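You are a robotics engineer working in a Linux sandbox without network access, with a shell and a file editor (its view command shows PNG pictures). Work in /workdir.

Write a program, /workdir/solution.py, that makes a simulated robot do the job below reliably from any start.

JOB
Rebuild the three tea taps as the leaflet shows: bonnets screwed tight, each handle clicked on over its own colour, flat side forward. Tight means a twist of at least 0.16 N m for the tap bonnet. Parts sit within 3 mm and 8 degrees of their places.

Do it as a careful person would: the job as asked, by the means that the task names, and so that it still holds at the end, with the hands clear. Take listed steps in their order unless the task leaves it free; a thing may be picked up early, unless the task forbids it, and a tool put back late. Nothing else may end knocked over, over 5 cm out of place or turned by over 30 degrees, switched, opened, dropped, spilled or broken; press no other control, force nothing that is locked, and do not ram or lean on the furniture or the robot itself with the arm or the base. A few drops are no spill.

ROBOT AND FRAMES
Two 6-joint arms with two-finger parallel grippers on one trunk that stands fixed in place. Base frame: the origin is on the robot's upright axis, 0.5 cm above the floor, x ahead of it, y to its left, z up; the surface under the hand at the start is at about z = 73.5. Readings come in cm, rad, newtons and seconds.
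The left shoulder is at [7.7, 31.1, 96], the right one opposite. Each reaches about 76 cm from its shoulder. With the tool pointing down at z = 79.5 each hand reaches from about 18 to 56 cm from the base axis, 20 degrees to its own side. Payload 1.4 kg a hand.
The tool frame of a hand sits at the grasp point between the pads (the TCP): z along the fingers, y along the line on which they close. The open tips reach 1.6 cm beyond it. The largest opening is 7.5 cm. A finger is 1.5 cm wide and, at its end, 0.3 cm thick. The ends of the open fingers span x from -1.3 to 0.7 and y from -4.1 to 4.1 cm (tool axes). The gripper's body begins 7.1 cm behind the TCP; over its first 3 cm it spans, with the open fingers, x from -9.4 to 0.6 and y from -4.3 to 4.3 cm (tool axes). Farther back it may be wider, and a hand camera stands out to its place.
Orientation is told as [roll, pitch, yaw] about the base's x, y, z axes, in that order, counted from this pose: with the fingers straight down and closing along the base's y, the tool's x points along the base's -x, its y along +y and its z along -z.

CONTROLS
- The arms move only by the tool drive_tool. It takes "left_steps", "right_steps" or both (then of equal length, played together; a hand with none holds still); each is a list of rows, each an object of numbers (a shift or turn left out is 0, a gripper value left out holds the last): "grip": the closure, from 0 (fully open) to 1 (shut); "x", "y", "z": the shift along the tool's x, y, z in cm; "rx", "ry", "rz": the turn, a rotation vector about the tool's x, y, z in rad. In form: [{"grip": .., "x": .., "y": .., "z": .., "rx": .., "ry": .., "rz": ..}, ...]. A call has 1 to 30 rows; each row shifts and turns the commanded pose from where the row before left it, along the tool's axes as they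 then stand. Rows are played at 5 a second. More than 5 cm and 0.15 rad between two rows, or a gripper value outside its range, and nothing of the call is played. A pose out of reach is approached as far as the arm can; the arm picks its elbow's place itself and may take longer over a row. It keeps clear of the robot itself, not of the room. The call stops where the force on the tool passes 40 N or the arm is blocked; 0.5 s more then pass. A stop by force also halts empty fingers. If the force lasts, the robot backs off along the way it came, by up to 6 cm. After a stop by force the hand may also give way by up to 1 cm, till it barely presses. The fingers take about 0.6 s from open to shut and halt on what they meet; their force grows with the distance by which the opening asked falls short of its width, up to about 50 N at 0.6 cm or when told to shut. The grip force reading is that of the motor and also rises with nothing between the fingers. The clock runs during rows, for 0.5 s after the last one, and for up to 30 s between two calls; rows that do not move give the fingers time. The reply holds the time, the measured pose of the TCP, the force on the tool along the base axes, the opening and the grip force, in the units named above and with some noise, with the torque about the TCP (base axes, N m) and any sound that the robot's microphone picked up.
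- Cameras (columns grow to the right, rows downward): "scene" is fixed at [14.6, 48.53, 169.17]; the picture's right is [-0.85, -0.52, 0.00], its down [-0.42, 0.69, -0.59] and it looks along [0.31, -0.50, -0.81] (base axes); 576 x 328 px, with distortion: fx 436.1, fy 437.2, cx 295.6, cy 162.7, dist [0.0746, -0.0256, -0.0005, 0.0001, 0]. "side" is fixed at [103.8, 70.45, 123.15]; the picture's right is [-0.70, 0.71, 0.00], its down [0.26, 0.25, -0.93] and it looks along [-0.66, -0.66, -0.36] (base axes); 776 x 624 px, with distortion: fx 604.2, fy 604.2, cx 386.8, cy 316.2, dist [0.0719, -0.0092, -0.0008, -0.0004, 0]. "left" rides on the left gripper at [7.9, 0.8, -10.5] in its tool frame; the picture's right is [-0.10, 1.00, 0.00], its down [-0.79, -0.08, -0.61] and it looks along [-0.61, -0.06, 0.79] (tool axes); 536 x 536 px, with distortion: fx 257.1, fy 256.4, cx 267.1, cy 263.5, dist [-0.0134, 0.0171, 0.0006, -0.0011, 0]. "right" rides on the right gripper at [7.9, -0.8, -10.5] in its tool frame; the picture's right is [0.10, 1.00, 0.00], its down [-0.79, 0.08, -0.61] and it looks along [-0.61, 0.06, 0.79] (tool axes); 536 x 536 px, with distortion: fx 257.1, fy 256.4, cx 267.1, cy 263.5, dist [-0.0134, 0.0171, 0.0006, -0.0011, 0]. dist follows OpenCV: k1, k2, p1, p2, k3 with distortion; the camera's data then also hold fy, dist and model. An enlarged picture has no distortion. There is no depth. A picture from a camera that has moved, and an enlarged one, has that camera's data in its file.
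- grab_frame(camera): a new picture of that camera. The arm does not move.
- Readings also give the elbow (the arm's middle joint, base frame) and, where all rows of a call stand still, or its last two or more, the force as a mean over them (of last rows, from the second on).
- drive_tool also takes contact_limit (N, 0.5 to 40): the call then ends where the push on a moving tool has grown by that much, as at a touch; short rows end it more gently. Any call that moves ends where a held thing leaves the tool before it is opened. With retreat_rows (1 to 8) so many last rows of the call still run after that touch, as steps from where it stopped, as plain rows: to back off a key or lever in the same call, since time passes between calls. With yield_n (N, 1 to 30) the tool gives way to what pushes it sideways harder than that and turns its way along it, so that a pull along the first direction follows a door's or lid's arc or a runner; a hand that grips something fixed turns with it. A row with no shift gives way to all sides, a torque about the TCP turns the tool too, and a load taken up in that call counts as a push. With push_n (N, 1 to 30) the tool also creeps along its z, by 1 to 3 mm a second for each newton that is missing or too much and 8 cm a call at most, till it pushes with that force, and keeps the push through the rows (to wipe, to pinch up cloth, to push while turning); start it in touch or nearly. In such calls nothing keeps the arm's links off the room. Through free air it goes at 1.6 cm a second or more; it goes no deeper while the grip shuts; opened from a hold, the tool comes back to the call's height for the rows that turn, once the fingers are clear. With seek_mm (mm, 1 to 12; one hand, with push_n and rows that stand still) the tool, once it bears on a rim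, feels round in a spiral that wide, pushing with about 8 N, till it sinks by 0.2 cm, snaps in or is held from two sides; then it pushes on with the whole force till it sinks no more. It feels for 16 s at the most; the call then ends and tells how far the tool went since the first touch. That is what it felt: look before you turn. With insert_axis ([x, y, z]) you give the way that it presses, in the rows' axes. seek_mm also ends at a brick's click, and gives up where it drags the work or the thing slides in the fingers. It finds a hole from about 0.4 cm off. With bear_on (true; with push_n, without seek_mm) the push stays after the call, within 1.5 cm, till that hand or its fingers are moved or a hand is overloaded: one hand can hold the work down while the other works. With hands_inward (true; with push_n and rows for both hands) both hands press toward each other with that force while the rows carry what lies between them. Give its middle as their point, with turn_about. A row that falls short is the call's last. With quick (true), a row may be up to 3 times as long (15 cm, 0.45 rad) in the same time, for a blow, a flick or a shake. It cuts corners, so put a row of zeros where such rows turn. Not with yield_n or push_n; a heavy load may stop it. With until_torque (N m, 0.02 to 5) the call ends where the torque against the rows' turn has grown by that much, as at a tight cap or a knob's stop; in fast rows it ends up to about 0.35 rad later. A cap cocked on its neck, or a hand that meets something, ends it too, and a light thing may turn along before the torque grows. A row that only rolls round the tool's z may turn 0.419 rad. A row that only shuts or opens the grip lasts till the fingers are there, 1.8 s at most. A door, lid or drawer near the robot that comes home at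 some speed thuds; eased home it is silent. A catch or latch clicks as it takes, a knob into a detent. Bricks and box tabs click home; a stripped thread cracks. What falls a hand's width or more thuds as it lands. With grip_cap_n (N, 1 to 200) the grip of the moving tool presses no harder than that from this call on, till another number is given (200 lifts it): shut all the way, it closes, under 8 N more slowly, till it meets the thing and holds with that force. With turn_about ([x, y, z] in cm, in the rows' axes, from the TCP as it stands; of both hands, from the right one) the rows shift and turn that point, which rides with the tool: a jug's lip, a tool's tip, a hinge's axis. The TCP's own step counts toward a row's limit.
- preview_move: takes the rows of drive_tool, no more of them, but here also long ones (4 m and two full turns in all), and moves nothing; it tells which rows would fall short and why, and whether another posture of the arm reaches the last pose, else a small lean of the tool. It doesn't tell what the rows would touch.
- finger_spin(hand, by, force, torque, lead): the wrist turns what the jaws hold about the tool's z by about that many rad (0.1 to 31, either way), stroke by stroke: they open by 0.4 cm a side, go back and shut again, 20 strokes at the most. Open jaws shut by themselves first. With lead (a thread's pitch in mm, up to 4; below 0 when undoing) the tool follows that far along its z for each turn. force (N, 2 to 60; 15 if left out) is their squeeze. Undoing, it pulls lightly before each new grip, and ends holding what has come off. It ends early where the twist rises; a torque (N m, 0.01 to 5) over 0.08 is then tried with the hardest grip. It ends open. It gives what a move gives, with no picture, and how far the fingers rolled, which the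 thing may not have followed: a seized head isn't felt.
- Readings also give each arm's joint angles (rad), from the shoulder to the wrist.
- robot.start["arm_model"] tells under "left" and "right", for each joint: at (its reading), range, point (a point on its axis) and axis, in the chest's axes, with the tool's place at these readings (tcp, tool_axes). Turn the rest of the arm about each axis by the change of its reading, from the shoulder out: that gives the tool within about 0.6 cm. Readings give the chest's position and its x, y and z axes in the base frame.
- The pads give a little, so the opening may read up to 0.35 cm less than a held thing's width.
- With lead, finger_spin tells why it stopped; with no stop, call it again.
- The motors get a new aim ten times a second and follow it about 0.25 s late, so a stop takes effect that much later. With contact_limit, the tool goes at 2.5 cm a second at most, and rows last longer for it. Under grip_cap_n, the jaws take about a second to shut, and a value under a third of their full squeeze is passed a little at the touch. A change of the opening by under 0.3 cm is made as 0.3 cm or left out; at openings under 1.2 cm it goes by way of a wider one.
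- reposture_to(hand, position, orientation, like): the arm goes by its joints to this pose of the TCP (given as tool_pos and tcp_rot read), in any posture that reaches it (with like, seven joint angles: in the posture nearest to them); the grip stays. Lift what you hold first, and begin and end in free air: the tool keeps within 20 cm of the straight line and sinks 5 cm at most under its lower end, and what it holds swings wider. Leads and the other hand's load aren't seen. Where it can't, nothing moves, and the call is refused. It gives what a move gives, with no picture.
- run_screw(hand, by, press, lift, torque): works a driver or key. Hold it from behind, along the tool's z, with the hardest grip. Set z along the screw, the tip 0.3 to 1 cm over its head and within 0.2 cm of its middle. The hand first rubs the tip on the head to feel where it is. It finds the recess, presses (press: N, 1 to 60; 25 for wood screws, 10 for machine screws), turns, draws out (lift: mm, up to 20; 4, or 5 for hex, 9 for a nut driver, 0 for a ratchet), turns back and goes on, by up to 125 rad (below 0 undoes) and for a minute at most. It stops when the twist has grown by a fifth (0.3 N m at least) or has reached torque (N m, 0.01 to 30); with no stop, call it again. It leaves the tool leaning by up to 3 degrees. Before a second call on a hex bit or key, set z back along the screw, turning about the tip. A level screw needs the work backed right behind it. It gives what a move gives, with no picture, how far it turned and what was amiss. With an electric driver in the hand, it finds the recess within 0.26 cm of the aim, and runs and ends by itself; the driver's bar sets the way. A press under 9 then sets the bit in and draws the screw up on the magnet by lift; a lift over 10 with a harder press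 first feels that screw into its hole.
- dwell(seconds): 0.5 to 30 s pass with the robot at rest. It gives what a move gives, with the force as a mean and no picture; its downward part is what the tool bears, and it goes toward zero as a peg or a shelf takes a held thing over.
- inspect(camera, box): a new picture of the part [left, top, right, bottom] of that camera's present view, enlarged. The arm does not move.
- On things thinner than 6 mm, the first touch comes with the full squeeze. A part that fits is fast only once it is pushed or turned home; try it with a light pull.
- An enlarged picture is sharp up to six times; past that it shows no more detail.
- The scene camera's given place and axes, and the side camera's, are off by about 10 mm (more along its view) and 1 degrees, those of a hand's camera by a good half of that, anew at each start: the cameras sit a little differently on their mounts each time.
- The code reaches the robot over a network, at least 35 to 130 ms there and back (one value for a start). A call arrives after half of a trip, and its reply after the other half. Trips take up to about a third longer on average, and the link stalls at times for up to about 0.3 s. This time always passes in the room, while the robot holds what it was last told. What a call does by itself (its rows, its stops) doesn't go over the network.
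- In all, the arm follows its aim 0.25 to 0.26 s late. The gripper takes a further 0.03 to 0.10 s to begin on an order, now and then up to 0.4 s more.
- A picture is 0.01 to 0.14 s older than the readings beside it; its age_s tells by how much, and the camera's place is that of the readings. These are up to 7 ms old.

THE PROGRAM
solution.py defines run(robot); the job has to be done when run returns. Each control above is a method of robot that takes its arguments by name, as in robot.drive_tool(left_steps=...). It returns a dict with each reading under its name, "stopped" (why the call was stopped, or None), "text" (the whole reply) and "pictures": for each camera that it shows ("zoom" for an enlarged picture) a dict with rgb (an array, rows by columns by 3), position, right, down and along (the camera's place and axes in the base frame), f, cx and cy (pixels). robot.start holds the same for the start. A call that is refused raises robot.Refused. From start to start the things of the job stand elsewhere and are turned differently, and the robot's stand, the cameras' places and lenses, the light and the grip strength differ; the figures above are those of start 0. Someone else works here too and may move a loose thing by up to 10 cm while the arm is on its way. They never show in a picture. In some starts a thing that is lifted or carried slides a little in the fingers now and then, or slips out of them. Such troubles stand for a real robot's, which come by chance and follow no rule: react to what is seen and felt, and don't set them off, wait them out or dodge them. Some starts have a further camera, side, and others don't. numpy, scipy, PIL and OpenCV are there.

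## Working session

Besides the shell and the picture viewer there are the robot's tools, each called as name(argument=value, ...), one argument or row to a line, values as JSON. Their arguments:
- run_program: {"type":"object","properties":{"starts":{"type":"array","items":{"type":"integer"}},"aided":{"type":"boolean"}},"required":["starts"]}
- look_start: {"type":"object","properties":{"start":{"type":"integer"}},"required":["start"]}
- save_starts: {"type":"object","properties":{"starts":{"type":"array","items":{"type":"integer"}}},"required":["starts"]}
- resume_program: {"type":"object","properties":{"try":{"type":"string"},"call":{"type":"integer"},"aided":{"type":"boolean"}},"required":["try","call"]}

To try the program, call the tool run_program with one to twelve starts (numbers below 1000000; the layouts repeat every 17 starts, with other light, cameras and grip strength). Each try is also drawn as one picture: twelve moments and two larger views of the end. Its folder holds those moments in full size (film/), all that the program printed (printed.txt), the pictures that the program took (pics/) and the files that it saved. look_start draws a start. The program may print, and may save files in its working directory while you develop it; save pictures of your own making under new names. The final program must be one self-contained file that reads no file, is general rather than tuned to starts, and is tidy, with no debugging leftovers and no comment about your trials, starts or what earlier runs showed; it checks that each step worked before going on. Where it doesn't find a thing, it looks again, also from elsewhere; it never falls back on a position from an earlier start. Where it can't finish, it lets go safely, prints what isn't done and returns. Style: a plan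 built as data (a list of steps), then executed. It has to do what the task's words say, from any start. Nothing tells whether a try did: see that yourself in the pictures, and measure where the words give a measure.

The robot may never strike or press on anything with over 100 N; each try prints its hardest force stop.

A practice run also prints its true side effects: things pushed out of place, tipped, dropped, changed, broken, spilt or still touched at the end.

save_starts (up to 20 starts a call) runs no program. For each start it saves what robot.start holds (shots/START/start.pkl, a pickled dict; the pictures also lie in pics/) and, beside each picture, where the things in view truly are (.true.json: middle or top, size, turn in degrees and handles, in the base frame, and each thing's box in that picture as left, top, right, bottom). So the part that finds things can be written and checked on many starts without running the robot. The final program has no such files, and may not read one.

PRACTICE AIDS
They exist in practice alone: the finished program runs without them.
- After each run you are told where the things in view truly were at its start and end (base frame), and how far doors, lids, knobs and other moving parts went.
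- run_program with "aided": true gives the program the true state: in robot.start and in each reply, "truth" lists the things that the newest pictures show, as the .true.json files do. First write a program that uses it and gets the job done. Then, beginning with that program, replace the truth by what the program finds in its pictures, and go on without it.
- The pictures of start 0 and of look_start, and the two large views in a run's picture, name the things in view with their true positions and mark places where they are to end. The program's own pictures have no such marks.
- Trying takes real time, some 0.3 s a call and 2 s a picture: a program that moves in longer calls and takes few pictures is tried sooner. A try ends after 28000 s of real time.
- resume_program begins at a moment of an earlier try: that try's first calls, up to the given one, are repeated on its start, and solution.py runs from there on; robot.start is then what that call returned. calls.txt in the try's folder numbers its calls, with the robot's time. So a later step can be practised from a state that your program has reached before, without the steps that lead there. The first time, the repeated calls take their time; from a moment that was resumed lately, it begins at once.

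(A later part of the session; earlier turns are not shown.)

```bash
cd /workdir && cat dev/m8_stray.py dev/m9_job.py
```

```text
from m7_work import *  #dev

# ---------------------------------------------------------------- parts that were moved or have fallen

TILE = 12.0
FREE_SPOTS = ((31, 20), (27, 13), (24, 24))
# A part may be let go some steps of tilt off the way it is to lie.
TIPS = np.array([-6, -4, -2, 0, 2, 4, 6])
REGRIP_COST, TIP_COST = 2.0, 0.3


def square(step, count):
    """Offsets on a level square grid, the nearest first."""
    line = step * (np.arange(count) - (count - 1) / 2)
    return np.array(sorted(itertools.product(line, line, [0]), key=norm))


class Retriever(Hand):
    """A hand that finds stray parts and lays them down anew till it can take them the right way up."""

    def on_ground(self, spots):
        """The spots, sunk to the table, a board or the stand's plate."""
        heights = np.zeros(len(spots))
        for name, at in self.places.items():
            slab, local = FIXTURE_SHAPES[name][0][0].corners(), carry(inv(at), spots)
            heights[((local > slab.min(0)) & (local < slab.max(0)))[:, :2].all(1)] = slab[:, 2].max()
        return np.c_[spots[:, :2], heights + self.places[self.nearest(spots[0])][2, 3]]

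    def peer_at(self, spot, aside):
        """Holds the camera high over the near side of the table, with the spot between the open fingers."""
        x, y = np.clip(spot[0] - 4, 26, 42), np.clip(spot[1] * self.outward + aside, -4, 30)
        yaw = np.clip(np.arctan2(spot[1] * self.outward - y, spot[0] - x + 8) / DEG, -50, 50)
        self.stand_at(x, y, TABLE_HEIGHT + 21, yaw, np.clip(spot[0] - 55, 0, 15), FULL_OPENING)
        self.look(self.nearest(spot))

    def scan(self, part, spot):
        """Searches a tile of the table round a spot for a lost part. Gives the best fit."""
        cells = [self.on_ground(spot + cell + square(TILE / 51, 17)) for cell in square(TILE / 3, 3)]
        radius = ball_round(part.shape[0][0])[1]
        sight = self.sight(self.picture(spot + square(TILE + radius, 2)))
        lying = [rest for rest in part.rests(SPINS[::2]) if abs(rest[2, 2]) < 0.9]
        standing = part.rests([0]) + [flat_pose(0, 0, 0, yaw) for yaw in SPINS[:18:3 if part.name == "handle" else 18]]
        slack = 0.11 * radius * sight.view.f / norm(spot - self.camera[:3, 3])
        guesses = sweep(part.shape, lying + standing, cells, sight, slack)
        gaps = distance_to(self.things(), np.array([carry(guess, part.middle) for guess in guesses]).reshape(-1, 3))
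        fits = [Fit(None, None, 0.0, 0)]
        for guess in [guess for guess, gap in zip(guesses, gaps) if gap > 0.3][:20]:
            doubt = spread((0.4, 0.4, 0.15), (0.07, 0.07, 0.15), pose(part.middle, guess[:3, :3].T))
            fit = refine(part.shape, guess, doubt, [sight], spacing=3)
            whole = len(edges_of(placed(part.shape, fit.pose), self.camera[:3, 3], 3 / sight.view.f))
            fits.append(fit._replace(support=fit.support * min(fit.count / whole + 0.3, 1)))
        best = max(fits, key=lambda fit: fit.support); LOG[-1].update(scan=(self.parts.index(part), spot))  #dev
        if best.count: note_fit(self.parts.index(part), best); say('   SCAN', len(LOG) - 1, best.support, int(lean_of(best.pose) / DEG), true_near(part, best.pose).split(' d ')[-1])  #dev
        return max(fits, key=lambda fit: fit.support)

    def confirm(self, part, at, margin, tap=None):
        """Checks by an enlarged picture whether a lost part is at this pose, and notes it there if so."""
        last, part.on = part.at, self.nearest(at[:3, 3])
        part.at, part.tap, part.stray = inv(self.places[part.on]) @ at, tap, not tap
        if self.see_resting(part) <= margin:
            part.on, part.at, part.tap = None, last, None
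        return bool(part.on)

    def putting_costs(self, part, taps, grips):
        """For each grip, how awkward it is to bring the part in it to the worst of these taps."""
        return 1.5 * np.max([self.tap_costs(part, tap, grips).min(-1) for tap in taps], axis=0)

    def detours(self, part, taps):
        """The poses in which the part can be laid on a free spot of the table, and the cost of getting it to
        the taps from each of them and from each row of grips."""
        spots = self.on_ground(np.array([(x, y * self.outward, TABLE_HEIGHT) for x, y in FREE_SPOTS]))
        rests = pose(spots[distance_to(self.things(part), spots, 6.0).argmax()]) @ np.array(part.rests(SPINS[::3]))
        grips = grips_on(part.kind)[:, ::9]
        laying = self.costs(part, rests[:, None, None], grips)
        from_grips = self.putting_costs(part, taps, grips[:, :2])
        laying = np.minimum(laying[..., :2], laying[..., 2:])
        if part.name != "handle":
            laying[:] = laying.min(-1, keepdims=True)
        tipping = laying.copy()
        tipping[:, :len(TILTS)] = np.min([np.roll(laying[:, :len(TILTS)], k, 1) + TIP_COST * abs(k) for k in TIPS], axis=0)
        for _ in range(4):
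            from_rests = (laying + from_grips).min((1, 2))
            from_grips = np.minimum(from_grips, REGRIP_COST + (tipping + from_rests[:, None, None]).min(0))
        return rests, from_rests, np.tile(from_grips.repeat(9, axis=1), 2)

    def lay_down(self, taps):
        """Lays the held part on the table, in the way that is best for getting it to the taps."""
        part = self.held
        self.see_held()
        rests, onward, _ = self.detours(part, taps)
        rests = rests[:, None] @ [flat_pose(0, 0, 0, spin) for spin in SPINS[::18 if part.name == "handle" else 1]]
        grips = inv(part.at) @ [about(PAD, turn((0, k * np.ptp(TILTS[:2]), 0))) for k in TIPS]
        costs = self.costs(part, raised(rests, 0.3)[:, :, None], grips)
        costs += np.minimum(onward, 99)[:, None, None] + TIP_COST * abs(TIPS)
        *rest, grip = cheapest(costs)
        say('   LAY', costs.min(), int(lean_of(rests[*rest]) / DEG), TIPS[grip])  #dev
        if np.isfinite(costs.min()):
            goal = rests[tuple(rest)] @ grips[grip]
        else:
            goal = pose(carry(rests[0, 0], part.middle) + UP * 1.5, tool_rotation(0, 0))
        lowest = corners_of(placed(part.shape, goal @ part.at))[:, 2].min() - self.on_ground(goal[None, :3, 3])[0, 2]
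        self.travel(raised(goal, 1.5 - lowest))
        self.lower(raised(goal, -0.8 - lowest), LIGHT_PUSH)
        self.go(raised(self.tool, 0.05))
        self.let_go(self.nearest(goal[:3, 3]))
        if not self.see_resting(part):
            self.lose(part, "did not stay where it was laid")
from m8_stray import *  #dev

# ---------------------------------------------------------------- the job

Step = namedtuple("Step", "action part tap")
PLAN = [
    Step("survey", None, None),
    *(Step("fit", "plug", tap) for tap in reversed(TAPS)),
    *(Step("seat", "plug", tap) for tap in TAPS),
    *(Step("fit", "stem", tap) for tap in reversed(TAPS)),
    *(Step("fit", "spring", tap) for tap in reversed(TAPS)),
    *(Step(action, "bonnet", tap) for tap in TAPS for action in ("fit", "tighten")),
    *(Step(action, "handle", tap) for tap in TAPS for action in ("fit", "click")),
]
ATTEMPTS = 6
# Searching: tiles along a side, how far (cm) the camera stands aside, and the margin that a fit has to have.
SWEEPS = ((3, 0, 0.1), (3, 14, 0.08), (9, -12, 0.14))
CALIBRATION_POSES = ((32, 25, 96, 0, -5), (34, 30, 92, 0, -15), (30, 20, 94, -20, -10))
SURVEY_POSES = ((34, 18, 98, 0, 25), (38, 26, 100, 0, 20), (36, 8, 100, -10, 20), (42, 20, 96, 0, 20), (30, 30, 102, 0, 15))


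class Job:
    def __init__(self, robot):
        self.robot = robot
        self.parts = [Part(name, kind.board, pose((kind.column, y, BOARD_TOP[kind.board])))
                      for name, kind in KINDS.items() for y in BOARD_ROWS]
        self.hands = [Retriever(robot, side, self.parts) for side in ("left", "right")]

    def use(self, hand):
        for other in self.hands:
            if other is not hand:
                other.park()
        return hand

    def easiest(self, parts, costs_of, limit=np.inf):
        """The hand, part and grip with the least cost, or None if that is not under the limit."""
        costs, hand, part = min(((costs_of(hand, part), hand, part) for hand in self.hands for part in parts),
                                key=lambda option: option[0].min())
        say('   EASIEST', hand.side, self.parts.index(part), cheapest(costs)[0] * 5 - 177, cheapest(costs)[1] * 10 - 180, costs.min())  #dev
        if costs.min() < limit:
            return self.use(hand), part, grips_on(part.kind)[cheapest(costs)]

    def part_in(self, name, tap):
        return next((part for part in self.parts if (part.name, part.tap) == (name, tap)), None)

    def survey(self, *_):
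        """Finds the cameras' mounts, the stand, the boards and the handles' colours."""
        for hand, board in zip(self.hands, BOARD_TOP):
            for spot in CALIBRATION_POSES:
                hand.stand_at(*spot, FULL_OPENING)
                if hand.calibrate():
                    break
            else:
                raise Trouble(f"the {hand.side} camera does not show its fingers")
            missing = [board, "stand"]
            for spot in SURVEY_POSES:
                self.use(hand).stand_at(*spot, 0)
                view = hand.picture()
                missing = [name for name in missing if not hand.find(name, view)]
                if not missing:
                    break
            else:
                raise Trouble(f"the {missing[0]} is not found")
        for hand, other in itertools.permutations(self.hands):
            for name, at in list(other.places.items()):
                hand.places.setdefault(name, hand.places["stand"] @ inv(other.places["stand"]) @ at)
        if not any(self.read_colours(self.hands[1], spot) for spot in SURVEY_POSES):
            raise Trouble("the handles' colours can't be told")

    def read_colours(self, hand, spot):
        """Tells the handles apart by the colours that they show from this spot, if these leave no doubt."""
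        hand.stand_at(*spot, FULL_OPENING)
        hand.look("peg board")
        handles = [part for part in self.parts if part.name == "handle"]
        spots = [(0, y, z) for y in (-0.7, 0, 0.7) for z in np.linspace(1, 6, 8)]
        seen = hand.colours(np.vstack([carry(hand.where(part), spots) for part in handles]))
        seen = unit(seen.reshape(len(handles), -1, 3).sum(1))
        match, order = max(((seen * unit([TINTS[c] for c in order])).sum(), order) for order in itertools.permutations(TAPS))
        say('colours', order, match, seen.ravel())  #dev
        for part, colour in zip(handles, order):
            part.colour = colour if match > 0.85 * len(handles) else "any"
        return handles[0].colour != "any"

    def search(self, part, tap):
        """Looks for a lost part in the tap, then on the table ever farther round where it was last, and then
        again from other places. Tells whether it is found."""
        def hand_over(place, aside):
            free = [hand for hand in self.hands if not hand.held]
            hand = self.use(max(free, key=lambda hand: hand.outward * carry(hand.places["stand"], place)[1]))
            hand.peer_at(carry(hand.places["stand"], place), aside)
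            return hand

        def in_the_tap():
            if self.part_in(part.name, tap):
                return False
            hand = hand_over((0, TAPS[tap], 0), 0)
            return hand.confirm(part, hand.places["stand"] @ in_tap(tap, part.kind.seat, yaw_of(part.at)), 0.06, tap)

        def on_the_table(count, aside, margin):
            for place in carry(part.at, part.middle) * (1, 1, 0) + square(TILE - 1, count):
                x, y, _ = carry(self.hands[0].places["stand"], place)
                if 16 < x < 76 and abs(y) < 58:
                    hand = hand_over(place, aside)
                    fit = hand.scan(part, carry(hand.places["stand"], place))
                    if fit.support > part.kind.support + margin / 2 and hand.confirm(part, fit.pose, margin):
                        return True
            return False

        say('   SEARCH', part.name, part.at[:3, 3])  #dev
        return in_the_tap() or any(on_the_table(*sweep) for sweep in SWEEPS)

    def spares(self, name, tap):
        """The part of this kind that is in the tap, or else those that could go there. Lost ones are sought first."""
        for part in self.parts:
            if part.name == name and not part.on and not part.missing:
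                part.missing = not self.search(part, tap)
        found = [part for part in self.parts if part.name == name and part.on and part.colour in ("any", tap)]
        spares = [part for part in found if part.tap == tap] or [part for part in found if not part.tap]
        if not spares:
            raise Trouble(f"no {name} for the {tap} tap is to be found")
        return spares

    def fetch(self, name, tap, taps):
        """Gets a part for a tap into a hand, in a grip that is good for all these taps. Gives that hand."""
        for _ in range(5):
            spares = self.spares(name, tap)
            hand = next((hand for hand in self.hands if hand.held in spares), None) or self.take_up(spares, taps)
            if np.isfinite(hand.putting_costs(hand.held, taps, inv(hand.held.at))):
                return self.use(hand)
            self.use(hand).lay_down(taps)
        raise Trouble(f"the {name} can't be taken the right way up")

    def take_up(self, spares, taps):
        """Picks the part that is easiest to bring to the taps, straight or else by way of the table."""
        sample, grips = spares[0], grips_on(spares[0].kind)[:, :18:9]
        ways = ((lambda hand: np.tile(hand.putting_costs(sample, taps, grips).repeat(9, axis=1), 2), REGRIP_COST),
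                (lambda hand: hand.detours(sample, taps)[2], np.inf))
        for costs_of, limit in ways:
            onward = {hand: costs_of(hand) for hand in self.hands}
            if choice := self.easiest(spares, lambda hand, part: hand.grip_costs(part, hand.where(part)) + onward[hand], limit):
                hand, part, grip = choice
                hand.pick(part, grip)
                return hand
        raise Trouble(f"no hand can take the {sample.name}")

    def fit(self, name, tap):
        """Brings a part to its tap, or sets the one that is askew in it in afresh."""
        if self.spares(name, tap)[0].sits:
            return
        hand = self.fetch(name, tap, [tap])
        part, seated = hand.held, hand.insert(tap)
        if name == "spring":
            self.part_in("stem", tap).sprung = True
            hand.ease_down(seated)
        else:
            hand.relax()
        hand.leave_in(tap)
        if not part.sits:
            raise Trouble(f"the {name} is askew in the {tap} tap")

    def seat(self, name, tap):
        """Pushes a plug down to the bottom of its tap, with a stem."""
        part = self.part_in(name, tap)
        if not part.fast:
            self.fetch("stem", tap, TAPS).press_home(part)
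            part.fast = not part.proud
        if not part.fast:
            raise Trouble(f"the plug sticks in the {tap} tap")

    def reach(self, part, costs_of):
        """The hand and grip that are best for working on a part in its tap."""
        if choice := self.easiest([part], costs_of):
            return choice[::2]
        raise Trouble(f"no hand reaches the {part.name} of the {part.tap} tap")

    def tighten(self, name, tap):
        def stroke_costs(hand, part):
            costs = hand.grip_costs(part, hand.where(part))
            return np.max([np.roll(costs, k, axis=1) for k in range(round(STROKE / np.ptp(SPINS[:2])) + 1)], axis=0)

        part = self.part_in(name, tap)
        if not part.fast:
            part.at = in_tap(tap, part.at[2, 3])
            hand, grip = self.reach(part, stroke_costs)
            tight = hand.screw(part, grip)
            hand.see_tap(tap)
            part.fast = tight and not part.proud
            say('   TIGHT', tight)  #dev
        if not part.fast:
            raise Trouble(f"the bonnet of the {tap} tap is not tight")
        part.at = in_tap(tap, part.kind.seat)

    def click(self, name, tap):
        def turning_costs(hand, part):
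            straight = hand.where(part) @ flat_pose(0, 0, 0, -wrap(yaw_of(part.at), np.pi))
            return hand.grip_costs(part, hand.where(part)) + hand.grip_costs(part, straight)

        def done():
            return part.fast and abs(wrap(yaw_of(part.at), np.pi)) < 5 * DEG

        part = self.part_in(name, tap)
        if not done():
            hand, grip = self.reach(part, turning_costs)
            hand.click_on(part, grip)
        if not done():
            raise Trouble(f"the {tap} handle is not clicked on straight")

    def carry_out(self, step):
        """Tries a step a few times, after making good what has come undone at its tap. Tells whether it worked."""
        steps = [other for other in PLAN[:PLAN.index(step) + 1] if other.tap == step.tap]
        for attempt in range(ATTEMPTS):
            note_step(self, step, attempt)  #dev
            try:
                for hand in self.hands if attempt else ():
                    hand.back_off()
                for other in steps:
                    getattr(self, other.action)(other.part, other.tap)
                return True
            except (Trouble, self.robot.Refused) as trouble:
                problem = trouble
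                say('TROUBLE', len(LOG) - 1, problem)  #dev
        print("Giving up on a step:", problem)
        self.clear_hands()
        return False

    def clear_hands(self):
        """Lays down what the hands hold and takes them away from the work."""
        for hand in self.hands * 2:
            with contextlib.suppress(Trouble, self.robot.Refused):
                hand.back_off()
                if hand.held:
                    self.use(hand).lay_down(TAPS)
                hand.park()


def run(robot):
    job, undone = Job(robot), []
    for step in PLAN:
        if dev_skip(job, step): continue  #dev
        if any(failed.tap in (None, step.tap) for failed in undone) or not job.carry_out(step):
            undone.append(step)
    job.clear_hands()
    for step in undone:
        print("Not done:", *filter(None, (step.action, step.tap, step.part)))
```

```bash
cd /workdir && cat dev/m3_things.py && cat dev/x8.py && ls runs | tail -30
```

```text
from m2_shape import *  #dev

# ---------------------------------------------------------------- the things of the job
# A part's frame has z along its axis and its origin where the part bears on its seat.
# The tap stand's and the boards' frames lie on the table, x pointing away from the worker.

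TAPS = {"red": 9.5, "yellow": 0.0, "green": -9.5}
NECK_TOP = 9.7
BOARD_HALF = (9.5, 8.5)
BOARD_TOP = {"drain board": 1.2, "peg board": 0.8}
BOARD_ROWS = (5.5, 0.0, -5.5)
FULL_OPENING = 7.5

# column: where on its board; support: the least share of its edges that a picture shows; size: between the
# pads, along its axes; room: how much wider the fingers open; hold: the pads' height on it; squeeze: N.
# Its heights in the tap: clear of it, surely gone in, the lowest while it is held, and seated.
Kind = namedtuple("Kind", "board column support size room hold squeeze clear entered lowest seat")
KINDS = {
    "plug": Kind("drain board", -6.0, 0.28, (2.2, 2.2, 2.0), 1.6, 1.8, 12, 9.7, 9.45, 8.9, 7.0),
    "stem": Kind("drain board", 0.0, 0.47, (0.8, 0.8, 4.8), 1.6, 2.2, 45, 10.2, 9.27, 8.7, 9.0),
    "spring": Kind("drain board", 6.0, 0.27, (1.5, 1.5, 2.0), 1.4, 1.5, 18, 13.0, 10.6, 9.0, 9.36),
    "bonnet": Kind("peg board", -5.0, 0.32, (4.2, 4.2, 3.0), 1.1, 1.0, 30, 13.0, 9.65, 9.3, 8.8),
    "handle": Kind("peg board", 4.5, 0.35, (1.2, 2.85, 6.3), 1.6, 5.2, 45, 13.0, 12.2, 11.85, 11.75),
}
# How a part can lie on level ground: its lean, and its turn about its own axis, in degrees.
RESTS = {"plug": ((0, 0), (90, 0), (180, 0)), "stem": ((99, 0),), "spring": ((0, 0), (90, 0)),
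         "bonnet": ((0, 0), (90, 0), (122, 0), (180, 0)), "handle": ((93, 0), (85, 90))}


def patch(xs, ys, z, tint):
    return box(xs, ys, (z - 0.01, z), tint)


def tap_shape(colour):
    return shape_of(
        Lathe([(0.735, 3.39), (0.84, 5.6), (1.69, 6.46), (1.69, 7.28)], "black"),
        Lathe([(1.71, 7.28), (1.71, 8.29)], colour, {0: colour}),
        Lathe([(1.69, 8.29), (1.69, 8.62), (1.54, 8.72), (1.54, 9.58), (1.5, NECK_TOP)], "black",
              {0: "black"}, 1.21),
        patch((-3.99, -2.01), (-3.79, 3.79), 0.52, colour))


def stand_shape():
    along_x, along_y = turn((0, np.pi / 2, 0)), turn((np.pi / 2, 0, 0))
    shape = shape_of(patch((-4.23, 8.8), (-14.32, 14.32), 0.5, "any"))
    shape.append((Lathe([(1.58, -12.32), (1.58, 12.32)], "any"), pose((6.5, 0, 7), along_y)))
    for colour, y in TAPS.items():
        shape += placed(tap_shape(colour), pose((0, y, 0)))
        shape.append((Lathe([(0.8, 1.4), (0.8, 3.6), (1.15, 3.6), (1.15, 5)], None), pose((0, y, 7), along_x)))
    post = Lathe([(1.6, 0.5), (1.6, 0.8), (1, 0.8), (1, 6)], None)
    return shape + [(post, pose((6.5, y, 0))) for y in (-4.75, 4.75)]


def board_shape(name):
    (x, y), top = BOARD_HALF, BOARD_TOP[name]
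    pegs = [(Lathe([(0.35, 0), (0.35, 1)], None), pose((KINDS["handle"].column, row, top))) for row in BOARD_ROWS]
    return shape_of(box((-x, x), (-y, y), (0, top), "blue")) + pegs * (name == "peg board")


@functools.cache
def handle_shape(colour):
    levels = ((0.605, 0.88, 1.2), (0.62, 1.44, 6.0), (0.52, 1.2, 6.4))
    corners = [(a * x, b * y, z) for thick, wide, z in levels for a in (1, -1) for b in (1, -1)
               for x, y in ((thick, wide - 0.15), (thick - 0.15, wide))]
    return shape_of(Union(Lathe([(0.92, 0), (0.92, 1.27)], colour), Block(corners, colour)),
                    patch((-0.55, 0.55), (-1.15, 1.15), 6.4, "any"))


PART_SHAPES = {
    "plug": shape_of(Lathe([(0.86, 0), (1.15, 0.39), (1.15, 2)], "red", {2: "any"}, 0.44)),
    "stem": shape_of(Lathe([(0.22, -0.8), (0.39, -0.55), (0.39, 0), (0.95, 0), (0.95, 0.31), (0.4, 0.31), (0.4, 3.75),
                            (0.26, 4)], "any")),
    "spring": [(Coil(0.655, 0.093, [(0, 0.095), (0.6, 0.11), (5.4, 1.89), (6, 1.905)]), flat_pose(0, 0, 0, -np.pi / 2))],
    "bonnet": shape_of(Lathe([(2.09, 0), (2.09, 1.6), (1.2, 3)], "any", {1: "any", 2: "any"}, 0.476)),
}
SPRING_ROOM = shape_of(Lathe([(0.47, 0.31), (0.47, 2.35)], None))
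FIXTURE_SHAPES = {"stand": stand_shape(), **{name: board_shape(name) for name in BOARD_TOP}}


class Part:
    """A loose part. It lies at `at` in the frame of `on`: a board, the stand or a hand; None while it is lost.
    fast: pushed, screwed or clicked home; stray: away from its place on the board; missing: sought in vain;
    sprung: a stem that may have a spring on it."""

    def __init__(self, name, on, at):
        self.name, self.on, self.at, self.colour, self.tap = name, on, at, "any", None
        self.fast = self.stray = self.missing = self.sprung = False

    @property
    def kind(self):
        return KINDS[self.name]._replace(hold=3.0) if self.sprung else KINDS[self.name]

    @property
    def shape(self):
        return handle_shape(self.colour) if self.name == "handle" else PART_SHAPES[self.name] + SPRING_ROOM * self.sprung

    @property
    def middle(self):
        return ball_round(self.shape[0][0])[0]

    def width(self, grips):
        """How wide it is between the pads in these grips, which are poses of the tool in its frame."""
        return norm(grips[..., :3, 1] * self.kind.size, axis=-1)

    def gape(self, grips):
        return np.minimum(self.width(grips) + self.kind.room, FULL_OPENING).round(1)

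    def rests(self, yaws):
        """The poses in which it can lie on level ground with its middle over the origin."""
        poses = [pose(rotation=turn((0, lean * DEG, 0)) @ turn(UP * spin * DEG)) @ pose(-self.middle)
                 for lean, spin in RESTS[self.name]]
        return [flat_pose(0, 0, -corners_of(placed(self.shape, p))[:, 2].min(), yaw) @ p for p in poses for yaw in yaws]

    @property
    def rise(self):
        """How far it is above its seat in the tap."""
        return self.at[2, 3] - self.kind.seat

    @property
    def steady(self):
        """Whether its place is so sure that it helps to find what it stands on."""
        return self.fast and self.name == "bonnet" if self.tap else not self.stray

    @property
    def proud(self):
        return self.rise > 0.28

    @property
    def sits(self):
        """Whether it is down in its tap and upright."""
        return bool(self.tap) and self.at[2, 3] < self.kind.entered + 0.1 and lean_of(self.at) < 7 * DEG


@functools.cache
def hand_shape(opening):
    """Both fingers, the gripper's body and the wrist in the tool frame."""
    levels = ((1.6, 0.6, -0.5, -0.04, 0.26), (-0.93, 0.62, -2.79, 0.07, 0.68), (-2.6, 0.64, -4.24, 0.14, 1.33),
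              (-4.0, 0.65, -5.73, 0.2, 1.91), (-6.0, 0.6, -9.0, 0.25, 2.8))
    shape = shape_of(box((-9.4, 0.6), (-4.8, 4.8), (-12, -5.9)), box((-8, -0.8), (-3.6, 3.6), (-27, -12)))
    for side in (1, -1):
        rings = [[(x, side * (opening / 2 + y), z) for x in (front, back) for y in (inner, outer)]
                 for z, front, back, inner, outer in levels]
        shape += shape_of(Union(*(Block(rings[k] + rings[k + 1], "black" if k < 3 else None) for k in range(4))))
    return shape


def board_pattern():
    x, y = BOARD_HALF
    return [((-x - 3, x + 3), (-y - 3, y + 3), "any"), ((-x, x), (-y, y), "blue")]


def stand_pattern():
    labels = [((-4, -2), (y - 3.8, y + 3.8), colour) for colour, y in TAPS.items()]
    return [((-4.2, 0), (-14.3, 14.3), "any"), *labels]
# experiment: spring and bonnet put on and taken off again and again
BUDGET = 2700
PLAN[:] = [s for s in PLAN if s.part in (None, 'plug', 'stem')] + [Step('cycle', 'spring', None)]
def cycle(self, *_):
    live = list(TAPS)
    def once(name, tap):
        hand = self.fetch(name, tap, [tap])
        part, seated = hand.held, hand.insert(tap)
        if name == 'spring':
            self.part_in('stem', tap).sprung = True
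            hand.ease_down(seated)
        else: hand.relax()
        hand.leave_in(tap)
        return part.sits and self.part_in('stem', tap).sits
    for tap in ('red', 'yellow', 'green'):
        for n in range(12):
            say('STEP', 99, 'call', len(LOG), 'fit spring', tap, 'attempt 0')
            try: ok = once('spring', tap)
            except Trouble as t:
                say('TROUBLE', len(LOG) - 1, t); ok = any(h.held for h in self.hands)
                for h in self.hands: h.back_off()
            say('CYC', tap, n, ok)
            if not ok: break
        if any(h.held for h in self.hands): self.clear_hands()
        elif ok:
            with contextlib.suppress(Trouble):
                hand = self.fetch('bonnet', tap, [tap])
                for n in range(6):
                    say('STEP', 99, 'call', len(LOG), 'fit bonnet', tap, 'attempt 0')
                    hand.insert(tap)
                    if n < 5: hand.go(raised(hand.tool, 4.5), step=0.3)
                hand.relax(); hand.leave_in(tap)
            if any(h.held for h in self.hands): self.clear_hands()
Job.cycle = cycle
Job.survey = functools.cache(Job.survey)
023_start124
023_start125
023_start126
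023_start127
023_start128
024_start120
024_start122
024_start125
024_start129
024_start130
024_start131
025_start120
026_start200
026_start201
026_start202
026_start203
026_start204
026_start205
026_start206
026_start207
026_start208
026_start209
026_start210
026_start211
027_start200
027_start205
027_start206
027_start207
027_start208
027_start211
```

```bash
cd /workdir && cat dev/devlog.py dev/snap.py dev/track.py dev/st.sh dev/build.py
```

```text
import pickle as _pk, time as _tm
np.set_printoptions(precision=2, suppress=True, linewidth=200)
LOG = []
BUDGET = 2800
SNAPS = {}
RESUME = None
def say(*a):
    open('out.txt', 'a').write(' '.join('%.2f' % x if isinstance(x, (float, np.floating)) else str(x) for x in a) + '\n')
class Budget(BaseException): pass
def note_move(arm, reply):
    if not hasattr(arm, 'aim'): return
    if len(LOG) > BUDGET: raise Budget()
    r = {a: b for a, b in reply.items() if a not in ('pictures', 'text')}
    LOG.append(dict(kind='move', side=arm.side, aim=arm.aim, read=arm.posture, skew=arm.skew, q=arm.angles, sag=arm.sag, r=r))
    if r.get('heard') or r['stopped']: say('   !!', len(LOG) - 1, r['time'], r['stopped'], r.get('heard'))
def _pack(reply):
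    p = dict(list(reply['pictures'].values())[0]); p['rgb'] = cv2.imencode('.jpg', np.asarray(p['rgb']), [cv2.IMWRITE_JPEG_QUALITY, 95, cv2.IMWRITE_JPEG_SAMPLING_FACTOR, cv2.IMWRITE_JPEG_SAMPLING_FACTOR_444])[1]
    return p
def note_pic(arm, reply, **k):
    LOG.append(dict(kind='pic', side=arm.side, pic=_pack(reply), read=arm.posture, skew=arm.skew, w=arm.opening, truth=reply.get('truth'), **k))
def save_log():
    _pk.dump(LOG, open('log.pkl', 'wb')); _pk.dump(SNAPS, open('snaps.pkl', 'wb'))
    say('END calls', len(LOG), 'cpu', _tm.process_time())
def note_fit(what, fit):
    next(e for e in LOG[::-1] if e['kind'] == 'pic')['fits'].append((what, fit.pose, fit.support))
def true_near(part, at):
    T = [t for t in next(e for e in LOG[::-1] if e['kind'] == 'pic')['truth'] or [] if part.name in t['name']]
    if not T: return ''
    c = carry(at, part.middle); t = min(T, key=lambda t: norm(c - t['centre']))
    return 'TRUE %s tilt %s yaw %s d %s' % (t['centre'], t['tilt'], t['yaw'], (c - t['centre']).round(1))
def note_step(job, step, attempt):
    say('STEP', PLAN.index(step), 'call', len(LOG), *step, 'attempt', attempt)
    SNAPS[len(LOG)] = _pk.dumps((PLAN.index(step), [dict(vars(p)) for p in job.parts], [{k: v for k, v in vars(h).items() if k not in ('robot', 'parts', 'wide', 'chain')} for h in job.hands],
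        {k: ({c: {**p, 'rgb': np.shape(p['rgb'])} for c, p in v.items()} if k == 'pictures' else v) for k, v in job.robot.start.items()}))
def dev_skip(job, step):
    global RESUME
    if not RESUME: return False
    if PLAN.index(step) < RESUME[0]: return True
    for p, d in zip(job.parts, RESUME[1]): vars(p).update(d)
    for h, d in zip(job.hands, RESUME[2]): vars(h).update(d)
    RESUME = None
def dev_scene(job):
    for h in job.hands: h.park(); h.stand_at(16, 54, 100, 65, 0)
    for cam in ('scene', 'side'):
        if cam not in job.robot.start['pictures']: continue
        v = View(job.robot.start['pictures'][cam])
        for y in (-30, 0, 30):
            px = v.project(carry(inv(v.stated), [(x, y + d, 74) for x in (30, 72) for d in (-17, 17)]))
            r = job.robot.inspect(camera=cam, box=[int(e) for e in (*np.maximum(px.min(0), 0), *np.minimum(px.max(0), v.size))])
            LOG.append(dict(kind='scene', cam=cam, y=y, pic=_pack(r), truth=r.get('truth'), places=dict(job.hands[0].places), parts=[(p.name, p.on, p.at, p.colour) for p in job.parts]))
    say('SCENE', len(LOG) - 1)
    for h in job.hands: h.stand_at(30, 33, 97, 0, 20)
def dev_lost(job, part):
    if not getattr(part, 'noted', 0):
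        part.noted = 1; say('LOST', part.name, part.at[:3, 3]); dev_scene(job)
        for h in job.hands:
            for spot in ((38, 26, 96, 0, 10), (36, 6, 96, -10, 10)):
                h.stand_at(*spot, 0); h.look('stand')
            h.park()
    return False
"""job_at(run, call): the job as it stood at a step's start; hand_at(run, idx): the hand as it stood at a logged picture"""
import sys,pickle;sys.path.insert(0,'/workdir');sys.path.insert(0,'/workdir/dev')
import solution as S
from solution import *
import util
S.say=lambda *a:None;S.note_fit=lambda *a:None;S.true_near=lambda *a:''
class R: pass
def job_at(run,call=0):
    s=pickle.loads(pickle.load(open(f'/workdir/runs/{run}/snaps.pkl','rb'))[call]);r=R();r.start=s[3]
    for p in r.start['pictures'].values(): p['rgb']=np.zeros(p['rgb'],np.uint8)
    job=Job(r)
    for p,d in zip(job.parts,s[1]): d.pop('kind',0);vars(p).update(d)
    for h,d in zip(job.hands,s[2]): vars(h).update(d);h.park=lambda:None
    return job
def hand_at(run,i,L=None):
    e=(L or util.log(run))[i];job=job_at(run);h=job.hands[e['side']=='right']
    h.posture,h.skew,h.mount,h.places,h.opening=e['read'],e['skew'],e['mount'],dict(e['places']),e['w']
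    for p,(n,on,at,c) in zip(job.parts,e['parts']):
        p.on,p.at,p.colour=on,at,c
        p.tap=next((t for t in TAPS if on=='stand' and norm(at[:2,3]-(0,TAPS[t]))<1.5 and at[2,3]>6),None)
    v=util.view(e);v.__class__=S.View;h.picture=lambda *a:v
    return job,h,e
"""track.py RUN first last name... : true places (stand frame of the moving hand) of parts near the pads"""
import sys;sys.path.insert(0,'/workdir/dev')
from v import *
L=log(sys.argv[1]);a,b=int(sys.argv[2]),int(sys.argv[3]);pl={}
for i,e in enumerate(L[:b+1]):
    if e['kind']=='pic' and 'stand' in e['places']: pl[e['side']]=e['places']['stand']
    if i<a or e['kind']=='scene': continue
    T=(e.get('truth') or e.get('r',{}).get('truth') or []);S=inv(pl[e['side']]);pad=carry(e['read']@e['skew'],(-.1,0,1.25))
    s='%d %s pad %s'%(i,e['kind'][0],carry(S,pad).round(2))
    if e['kind']=='move': r=e['r'];s+=' w%.2f F%s t%.1f'%(r[e['side']+'_grip_width'],np.round(r[e['side']+'_ft_force']).astype(int),r['time'])
    for t in T:
        if any(n in t['name'] for n in sys.argv[4:]) and norm(pad-t['centre'])<8: s+=' | %s %s %s'%(t['name'].split()[-1][:3],np.array(t['centre']),t['tilt'])
    print(re.sub(' +',' ',s))
#!/bin/bash
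# st.sh RUN first last: story of the steps that begin in this range of calls
awk -v a=$2 -v b=$3 '/^STEP/{on=($4>=a&&$4<=b)} on' /workdir/runs/$1/out.txt | grep -v "look\|servo\|  lower\|SCAN\| tw \| push " | sed 's/  */ /g' | cut -c1-${4:-110} | awk '/ease/{e=$0;n++;next} {if(e){print n" x"e;e="";n=0};print}'
"""python3 dev/build.py [final | dev | experiment.py] [RUN CALL]: joins the modules into solution.py (with RUN CALL: for resume_program)"""
import sys,glob,re,pickle,base64
D='/workdir/dev/';mode=sys.argv[1] if len(sys.argv)>1 else 'dev'
out=[]
for f in sorted(glob.glob(D+'m[0-9]*.py')):
    L=[l for l in open(f).read().split('\n') if not re.match(r'from m\d\w* import \*',l)]
    if mode=='final': L=[l for l in L if not l.endswith('#dev')]
    out.append('\n'.join(L).strip('\n'))
    if mode!='final' and f.endswith('m1_geom.py'): out.append(open(D+'devlog.py').read())
if mode not in('final','dev'): out.append(open(D+mode).read())
if len(sys.argv)>2:
    s=pickle.load(open(f'/workdir/runs/{sys.argv[2]}/snaps.pkl','rb'))[int(sys.argv[3])]
    out.append('import base64\nRESUME=_pk.loads(base64.b64decode(%r))'%base64.b64encode(s))
if mode!='final': out.append('''_run=run
class _Proxy:
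    def __init__(s,r,start): s._r=r;s.start=start
    def __getattr__(s,k): return getattr(s._r,k)
def run(robot):
    import traceback
    if RESUME:
        st=RESUME[3]
        for p in st['pictures'].values(): p['rgb']=np.zeros(p['rgb'],np.uint8)
        robot=_Proxy(robot,st)
    try: _run(robot)
    except (Exception,Budget): say(traceback.format_exc());print(traceback.format_exc()[-600:])
    finally: save_log()''')
open('/workdir/solution.py','w').write('\n\n\n'.join(out)+'\n')
compile(open('/workdir/solution.py').read(),'solution.py','exec')
```

```bash
cd /workdir && cat > dev/oor.py <<'E'
import sys,glob,pickle,numpy as np,collections
np.set_printoptions(precision=2,suppress=True,linewidth=200)
keys=collections.Counter();mx=[]
for d in sorted(glob.glob('/workdir/runs/'+sys.argv[1])):
    try:L=pickle.load(open(d+'/log.pkl','rb'))
    except: continue
    n=0;last=-9
    for i,e in enumerate(L):
        if e['kind']!='move':continue
        for k in e['r']: keys[k]+=1
        o=[k for k in e['r'] if 'reach' in k or 'short' in k]
        if o:
            if i-last>6 and n<3: print(d[-12:],i,o,e['r'][o[0]],e['q'],e['read'][:3,3],(e['aim']-e['read'])[:3,3]);n+=1
            last=i
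        else: mx.append(e['q'][2])
print(keys);print(np.sort(mx)[-10:],np.percentile(mx,[90,99,99.9]))
E
python3 dev/oor.py '02[0-7]*'; python3 -c "
import pickle;s=pickle.load(open('shots/0/start.pkl','rb'));print(s['arm_model']['left']['range'])"
```

```text
024_start120 1057 ['right hand out of reach, approached as far as the arm can'] row 4 (row 4: joint 4 at its end (1 is at the shoulder); short by 1.7 cm and 0.0 rad) [0.62 1.07 0.28 1.54 1.77 0.65] [47.44 -1.08 95.41] [-3.03  7.42 -1.03]
024_start129 1096 ['left hand out of reach, approached as far as the arm can'] row 4 (row 4: joint 4 at its end (1 is at the shoulder); short by 0.6 cm and 0.0 rad) [0.23 0.9  1.32 1.52 1.42 0.21] [33.31 20.01 85.15] [ 16.3  -23.09   4.39]
027_start206 517 ['left hand out of reach, approached as far as the arm can'] row 4 (row 4: joint 4 at its end (1 is at the shoulder); short by 0.9 cm and 0.0 rad) [0.54 1.03 0.39 1.5  1.56 0.55] [47.35  2.34 95.24] [-0.75 -2.63 -1.52]
027_start207 424 ['left hand out of reach, approached as far as the arm can'] row 1 (row 1: the arm can't take that pose from this posture; short by 1.1 cm and 0.017 rad) [0.56 1.08 0.33 1.45 1.55 0.57] [48.31  0.25 94.1 ] [-6.25 13.92  0.72]
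027_start211 176 ['left hand out of reach, approached as far as the arm can'] row 1 (row 1: the arm would meet the robot's body; short by 0.5 cm and 0.017 rad) [ 0.69  0.26  2.47  0.11  1.59 -0.  ] [26.93 13.24 77.1 ] [-0.47  0.17 -1.72]
027_start211 217 ['left hand out of reach, approached as far as the arm can'] row 8 (row 8: the arm would meet the robot's body; short by 0.4 cm and 0.0 rad) [ 0.69  0.23  2.48  0.15  1.6  -0.  ] [26.31 13.71 77.57] [-0.53  0.22 -3.02]
Counter({'stopped': 49108, 'time': 49108, 'left_tool_pos': 49108, 'left_tcp_rot': 49108, 'left_ft_force': 49108, 'left_ft_torque': 49108, 'left_grip_width': 49108, 'left_gripper_force': 49108, 'left_joint angles': 49108, 'left_elbow': 49108, 'right_tool_pos': 49108, 'right_tcp_rot': 49108, 'right_ft_force': 49108, 'right_ft_torque': 49108, 'right_grip_width': 49108, 'right_gripper_force': 49108, 'right_joint angles': 49108, 'right_elbow': 49108, 'chest position': 49108, 'chest axes': 49108, 'truth': 36737, "left joints allow a turn about the tool's z of": 27576, "right joints allow a turn about the tool's z of": 19624, 'left_mean force': 6567, 'right_mean force': 6567, 'stops so far': 3076, 'heard': 117, 'right hand out of reach, approached as far as the arm can': 35, 'left hand out of reach, approached as far as the arm can': 34, 'stopped in row 2 (left hand)': 6, 'stopped in row 1 (left hand)': 4, 'stopped in row 5 (right hand)': 2, 'stopped in row 5 (left hand)': 1, 'stopped in row 9 (right hand)': 1, 'stopped in row 1 (right hand)': 1, 'the left forearm leant on something, up to 4 N': 1, 'stopped in row 7 (right hand)': 1, 'stopped in row 6 (right hand)': 1, 'stopped in row 24 (left hand)': 1, 'stopped in row 9 (left hand)': 1, 'stopped in row 7 (left hand)': 1})
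[2.52 2.53 2.54 2.55 2.55 2.55 2.55 2.55 2.55 2.55] [2.02 2.31 2.48]
[[-2.58309, 3.01942], [-1.53589, 2.05949], [0.0, 0.0], [0.03491, 3.05433], [-1.53589, 1.53589], [0.03491, 3.10669], [-2.05949, 2.05949]]
```

```bash
cd /workdir && cat > dev/aims.py <<'E'
import sys,pickle,numpy as np
np.set_printoptions(precision=2,suppress=True,linewidth=220)
L=pickle.load(open('/workdir/runs/'+sys.argv[1]+'/log.pkl','rb'))
for i in range(int(sys.argv[2]),int(sys.argv[3])):
    e=L[i]
    if e['kind']!='move':continue
    o=[e['r'][k][:230] for k in e['r'] if 'reach' in k or 'leant' in k]
    roll=[np.array(t['centre']) for t in e['r'].get('truth') or [] if 'roll' in t['name']]
    print(i,e['side'][0],e['q'],e['read'][:3,3],(e['aim']-e['read'])[:3,3],*o,*roll)
E
python3 dev/aims.py 027_start206 510 545; python3 dev/aims.py 027_start207 420 434; python3 dev/aims.py 024_start129 1090 1104; grep -l leant runs/*/calls.txt
```

```text
510 r [-0.36 -0.18  2.    1.2   1.5  -0.36] [ 25.89 -37.98  97.43] [ 0.2  -0.07  0.25]
511 l [-0.35 -0.19  2.01  1.17  1.51 -0.34] [26.31 38.07 97.36] [-0.64 -0.19 -0.36]
512 r [0.5  0.87 0.73 1.52 1.53 0.5 ] [42.72 -6.68 94.33] [ 0.08  0.48 -0.5 ]
515 r [-0.35 -0.16  1.99  1.2   1.52 -0.34] [ 26.16 -38.1   97.25] [-0.07  0.06 -0.12]
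516 l [0.44 0.97 0.41 1.54 1.55 0.44] [48.78  7.59 97.27] [-2.19 -7.89 -3.56]
517 l [0.54 1.03 0.39 1.5  1.56 0.55] [47.35  2.34 95.24] [-0.75 -2.63 -1.52] row 4 (row 4: joint 4 at its end (1 is at the shoulder); short by 0.9 cm and 0.0 rad)
520 l [0.59 0.67 1.03 1.45 1.57 0.59] [37.39  5.96 95.35] [-0.95 -2.47 -0.63]
523 l [-0.42 -0.14  1.93  1.19  1.52 -0.41] [26.93 40.26 98.19] [-0.84 -2.39 -1.24] [62.8 43.  85.1]
524 r [0.48 0.85 0.78 1.52 1.54 0.47] [42.59 -8.2  94.09] [ 0.2   0.34 -0.38]
527 r [-0.34 -0.16  1.99  1.19  1.52 -0.34] [ 26.09 -37.93  97.04] [-0.04 -0.1   0.04] [62.8 43.  85.1]
528 l [0.33 0.68 1.03 1.46 1.58 0.33] [42.46 16.29 95.24] [-0.64 -2.58 -1.29]
531 l [0.58 0.88 0.68 1.52 1.65 0.59] [42.65  4.37 94.75] [-0.72 -2.62 -1.11]
534 l [-0.4  -0.14  1.94  1.19  1.53 -0.39] [26.99 39.87 97.97] [-0.83 -2.2  -1.15] [62.8 43.  85.1]
535 l [-0.4  -0.14  1.94  1.19  1.53 -0.39] [26.99 39.86 97.97] [-0.84 -2.19 -1.15] [62.8 43.  85.1]
536 r [0.55 0.59 1.22 1.39 1.53 0.55] [35.87 -8.16 94.29] [-0.01  0.24 -0.33] [62.8 43.  85.1]
539 r [-0.34 -0.15  1.98  1.2   1.53 -0.33] [ 26.36 -38.11  97.2 ] [-0.31  0.07 -0.11] [62.8 43.  85.1]
540 l [0.36 0.48 1.36 1.34 1.58 0.36] [37.76 16.58 94.96] [-0.8  -2.61 -1.12]
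543 l [-0.39 -0.13  1.93  1.2   1.54 -0.37] [27.   39.87 97.95] [-0.82 -2.3  -1.24] [62.8 43.  85.1]
544 r [0.48 0.7  1.01 1.38 1.59 0.48] [41.91 -9.34 94.63] [-0.02  0.36 -0.63]
420 r [-0.33 -0.26  2.06  1.13  1.54 -0.34] [ 25.91 -37.91  97.36] [ 0.09 -0.04  0.23]
421 l [0.56 1.11 0.26 1.49 1.55 0.57] [48.38  0.31 94.58] [-0.32 -0.58 -0.09]
424 l [0.56 1.08 0.33 1.45 1.55 0.57] [48.31  0.25 94.1 ] [-6.25 13.92  0.72] row 1 (row 1: the arm can't take that pose from this posture; short by 1.1 cm and 0.017 rad)
427 l [0.57 1.1  0.29 1.46 1.55 0.57] [48.24 -0.37 94.11] [-14.04  13.36   0.59] row 1 (row 1: the arm can't take that pose from this posture; short by 3.5 cm and 0.07 rad)
430 l [0.57 1.11 0.24 1.47 1.55 0.57] [48.57 -0.59 95.24] [-0.7  -0.33 -1.17] row 1 (row 1: the arm can't take that pose from this posture; short by 4.8 cm and 0.07 rad)
1090 l [0.23 1.04 1.37 1.36 1.42 0.21] [32.76 20.11 78.4 ] [-0.16 -0.13 -0.48]
1091 l [0.23 1.11 1.35 1.31 1.42 0.21] [32.82 20.1  75.8 ] [-0.14 -0.41 -0.75]
1092 l [0.23 1.11 1.35 1.31 1.42 0.21] [32.85 20.1  75.83] [-0.13 -0.18 -0.29]
1093 l [0.23 1.11 1.35 1.31 1.42 0.21] [32.84 20.1  75.82] [-0.12 -0.18 -0.29]
1094 l [0.23 1.11 1.35 1.31 1.42 0.21] [32.84 20.1  75.82] [-0.13 -0.18 -0.28]
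1095 l [0.23 1.04 1.35 1.37 1.42 0.21] [32.91 20.08 78.8 ] [-0.23 -0.15  0.23]
1096 l [0.23 0.9  1.32 1.52 1.42 0.21] [33.31 20.01 85.15] [ 16.3  -23.09   4.39] row 4 (row 4: joint 4 at its end (1 is at the shoulder); short by 0.6 cm and 0.0 rad)
1099 l [0.23 0.9  1.32 1.52 1.42 0.21] [33.37 19.99 85.38] [ 15.27 -22.76   1.94] row 1 (row 1: joint 4 at its end (1 is at the shoulder); short by 2.2 cm and 0.14 rad)
1100 l [0.32 0.69 1.76 0.79 1.4  0.12] [35.63 16.59 78.13] [ 13.01 -19.36   9.19]
1101 l [0.19 0.71 1.65 1.52 1.41 0.23] [26.57 22.34 88.14] [ 22.31 -25.27  -0.4 ] row 6 (row 6: joint 4 at its end (1 is at the shoulder); short by 0.9 cm and 0.052 rad)
1102 l [0.21 0.71 1.72 1.3  1.41 0.2 ] [27.69 21.9  84.08] [ 21.19 -24.84   3.66]
1103 l [0.19 0.75 1.6  1.52 1.42 0.23] [27.56 22.07 87.48] [ 20.99 -24.93  -0.03] row 2 (row 2: joint 4 at its end (1 is at the shoulder); short by 1.9 cm and 0.105 rad)
```

```bash
cd /workdir && bash dev/st.sh 027_start206 480 700 130 | head -80
```

```text
STEP 99 call 511 fit spring yellow attempt 0
 SEARCH spring [0.06 9.44 9.39]
 examine 514 spring stand 0.08 109 moved [-0.03 -0.01 -0.42] [ 0.23 -0.72 0.48] alt 0 TRUE [51.4, 3.0, 83.9] tilt 0 yaw -125.0 d [
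 examine 554 spring stand 0.28 128 moved [-0.11 0.1 0.13] [ 3.97 0.9 -2.12] alt 0 TRUE [51.4, 3.0, 83.9] tilt 0 yaw -125.0 d [-3.4
 EASIEST left 6 38 -10 0.65
 examine 835 spring drain board 0.46 317 moved [-0.19 0.15 0.02] [ 0.43 -0.3 -0.33] alt 0 TRUE [57.9, 28.5, 75.8] tilt 0 yaw -92.0
 closed 861 0.00 [2.06 3.15 1.97]
TROUBLE 862 the fingers missed the spring
CYC yellow 0 False
```

```bash
cd /workdir && python3 - <<'E'
import pickle,numpy as np
np.set_printoptions(precision=2,suppress=True,linewidth=220)
L=pickle.load(open('runs/027_start206/log.pkl','rb'));last=None;li=0
for i,e in enumerate(L):
    T=e.get('truth') or e.get('r',{}).get('truth') or []
    for t in T:
        if 'roll' in t['name']:
            if t['centre']!=last: print(li,i,t['centre'],t['yaw']);last=t['centre']
            li=i
print(len(L))
E
bash dev/st.sh 027_start206 400 510 150 | tail -12;  bash dev/st.sh 027_start206 860 3000 130 | head -40
```

```text
0 523 [62.8, 43.0, 85.1] -93.0
864 865 [62.9, 43.1, 85.2] -92.0
868 917 [63.1, 43.0, 85.1] -90.0
918 919 [63.6, 43.5, 85.4] -89.0
922 923 [64.1, 44.0, 85.7] -89.0
923 924 [64.4, 44.3, 85.8] -89.0
924 925 [64.6, 44.6, 85.9] -89.0
925 926 [60.5, 44.5, 85.1] -122.0
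937
 closed 463 1.46 [-0.06 -0.02 0.14]
 examine 467 spring left 0.52 319 moved [-0.05 0.03 0.04] [0.26 0.63 0.1 ] alt 0 TRUE [51.2, 3.0, 90.3] tilt 1 yaw -122.0 d [ 0.3 0.1 -0.2]
 examine 474 spring left 0.54 320 moved [-0.01 0.01 0.01] [-0.03 -0.01 -0.01] alt 0 TRUE [51.3, 2.9, 88.0] tilt 1 yaw -123.0 d [ 0.3 0.1 -0.2]
 LOWERED 0 0 10.26
 examine 490 spring left 0.38 289 moved [ 0.05 -0.03 -0.02] [-0.27 -0.49 0.06] alt 0 TRUE [51.4, 2.9, 84.9] tilt 1 yaw -123.0 d [ 0.3 0.1 -0.3]
3 x ease [ 0.04 -0.09 0.05] 0.35
 examine 498 spring left 0.18 96 moved [-0.04 0.05 0.5 ] [14.42 22.17 -0.08] alt 4 TRUE [51.4, 2.9, 84.1] tilt 4 yaw -125.0 d [0.2 0.2 0.1]
 examine 503 spring stand 0.13 62 moved [-0.1 0.07 0.29] [-0.26 -0.93 0.04] alt 3 TRUE [51.4, 3.0, 83.9] tilt 0 yaw -125.0 d [0.2 0.1 0.2]
 examine 504 stem stand 0.67 108 moved [-0.05 -0.03 -0.04] [0.01 0. 0. ] alt 0 TRUE [51.3, 3.0, 84.3] tilt 0 yaw -120.0 d [ 0.3 0.1 -0.3]
 NOW [ 0.02 -0.05 9.02] 0 -20
TROUBLE 504 a part did not stay in the red tap
CYC red 0 False
STEP 99 call 869 fit spring green attempt 0
 EASIEST left 6 48 -30 1.04
 examine 889 spring drain board 0.45 335 moved [-0.36 0.13 0.04] [-0.15 0.23 3.68] alt 0 TRUE [57.4, 28.7, 75.8] tilt 0 yaw -89.0 
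 closed 915 0.00 [1.52 3.16 1.78]
TROUBLE 916 the fingers missed the spring
CYC green 0 False
END calls 937 cpu 232.68
```

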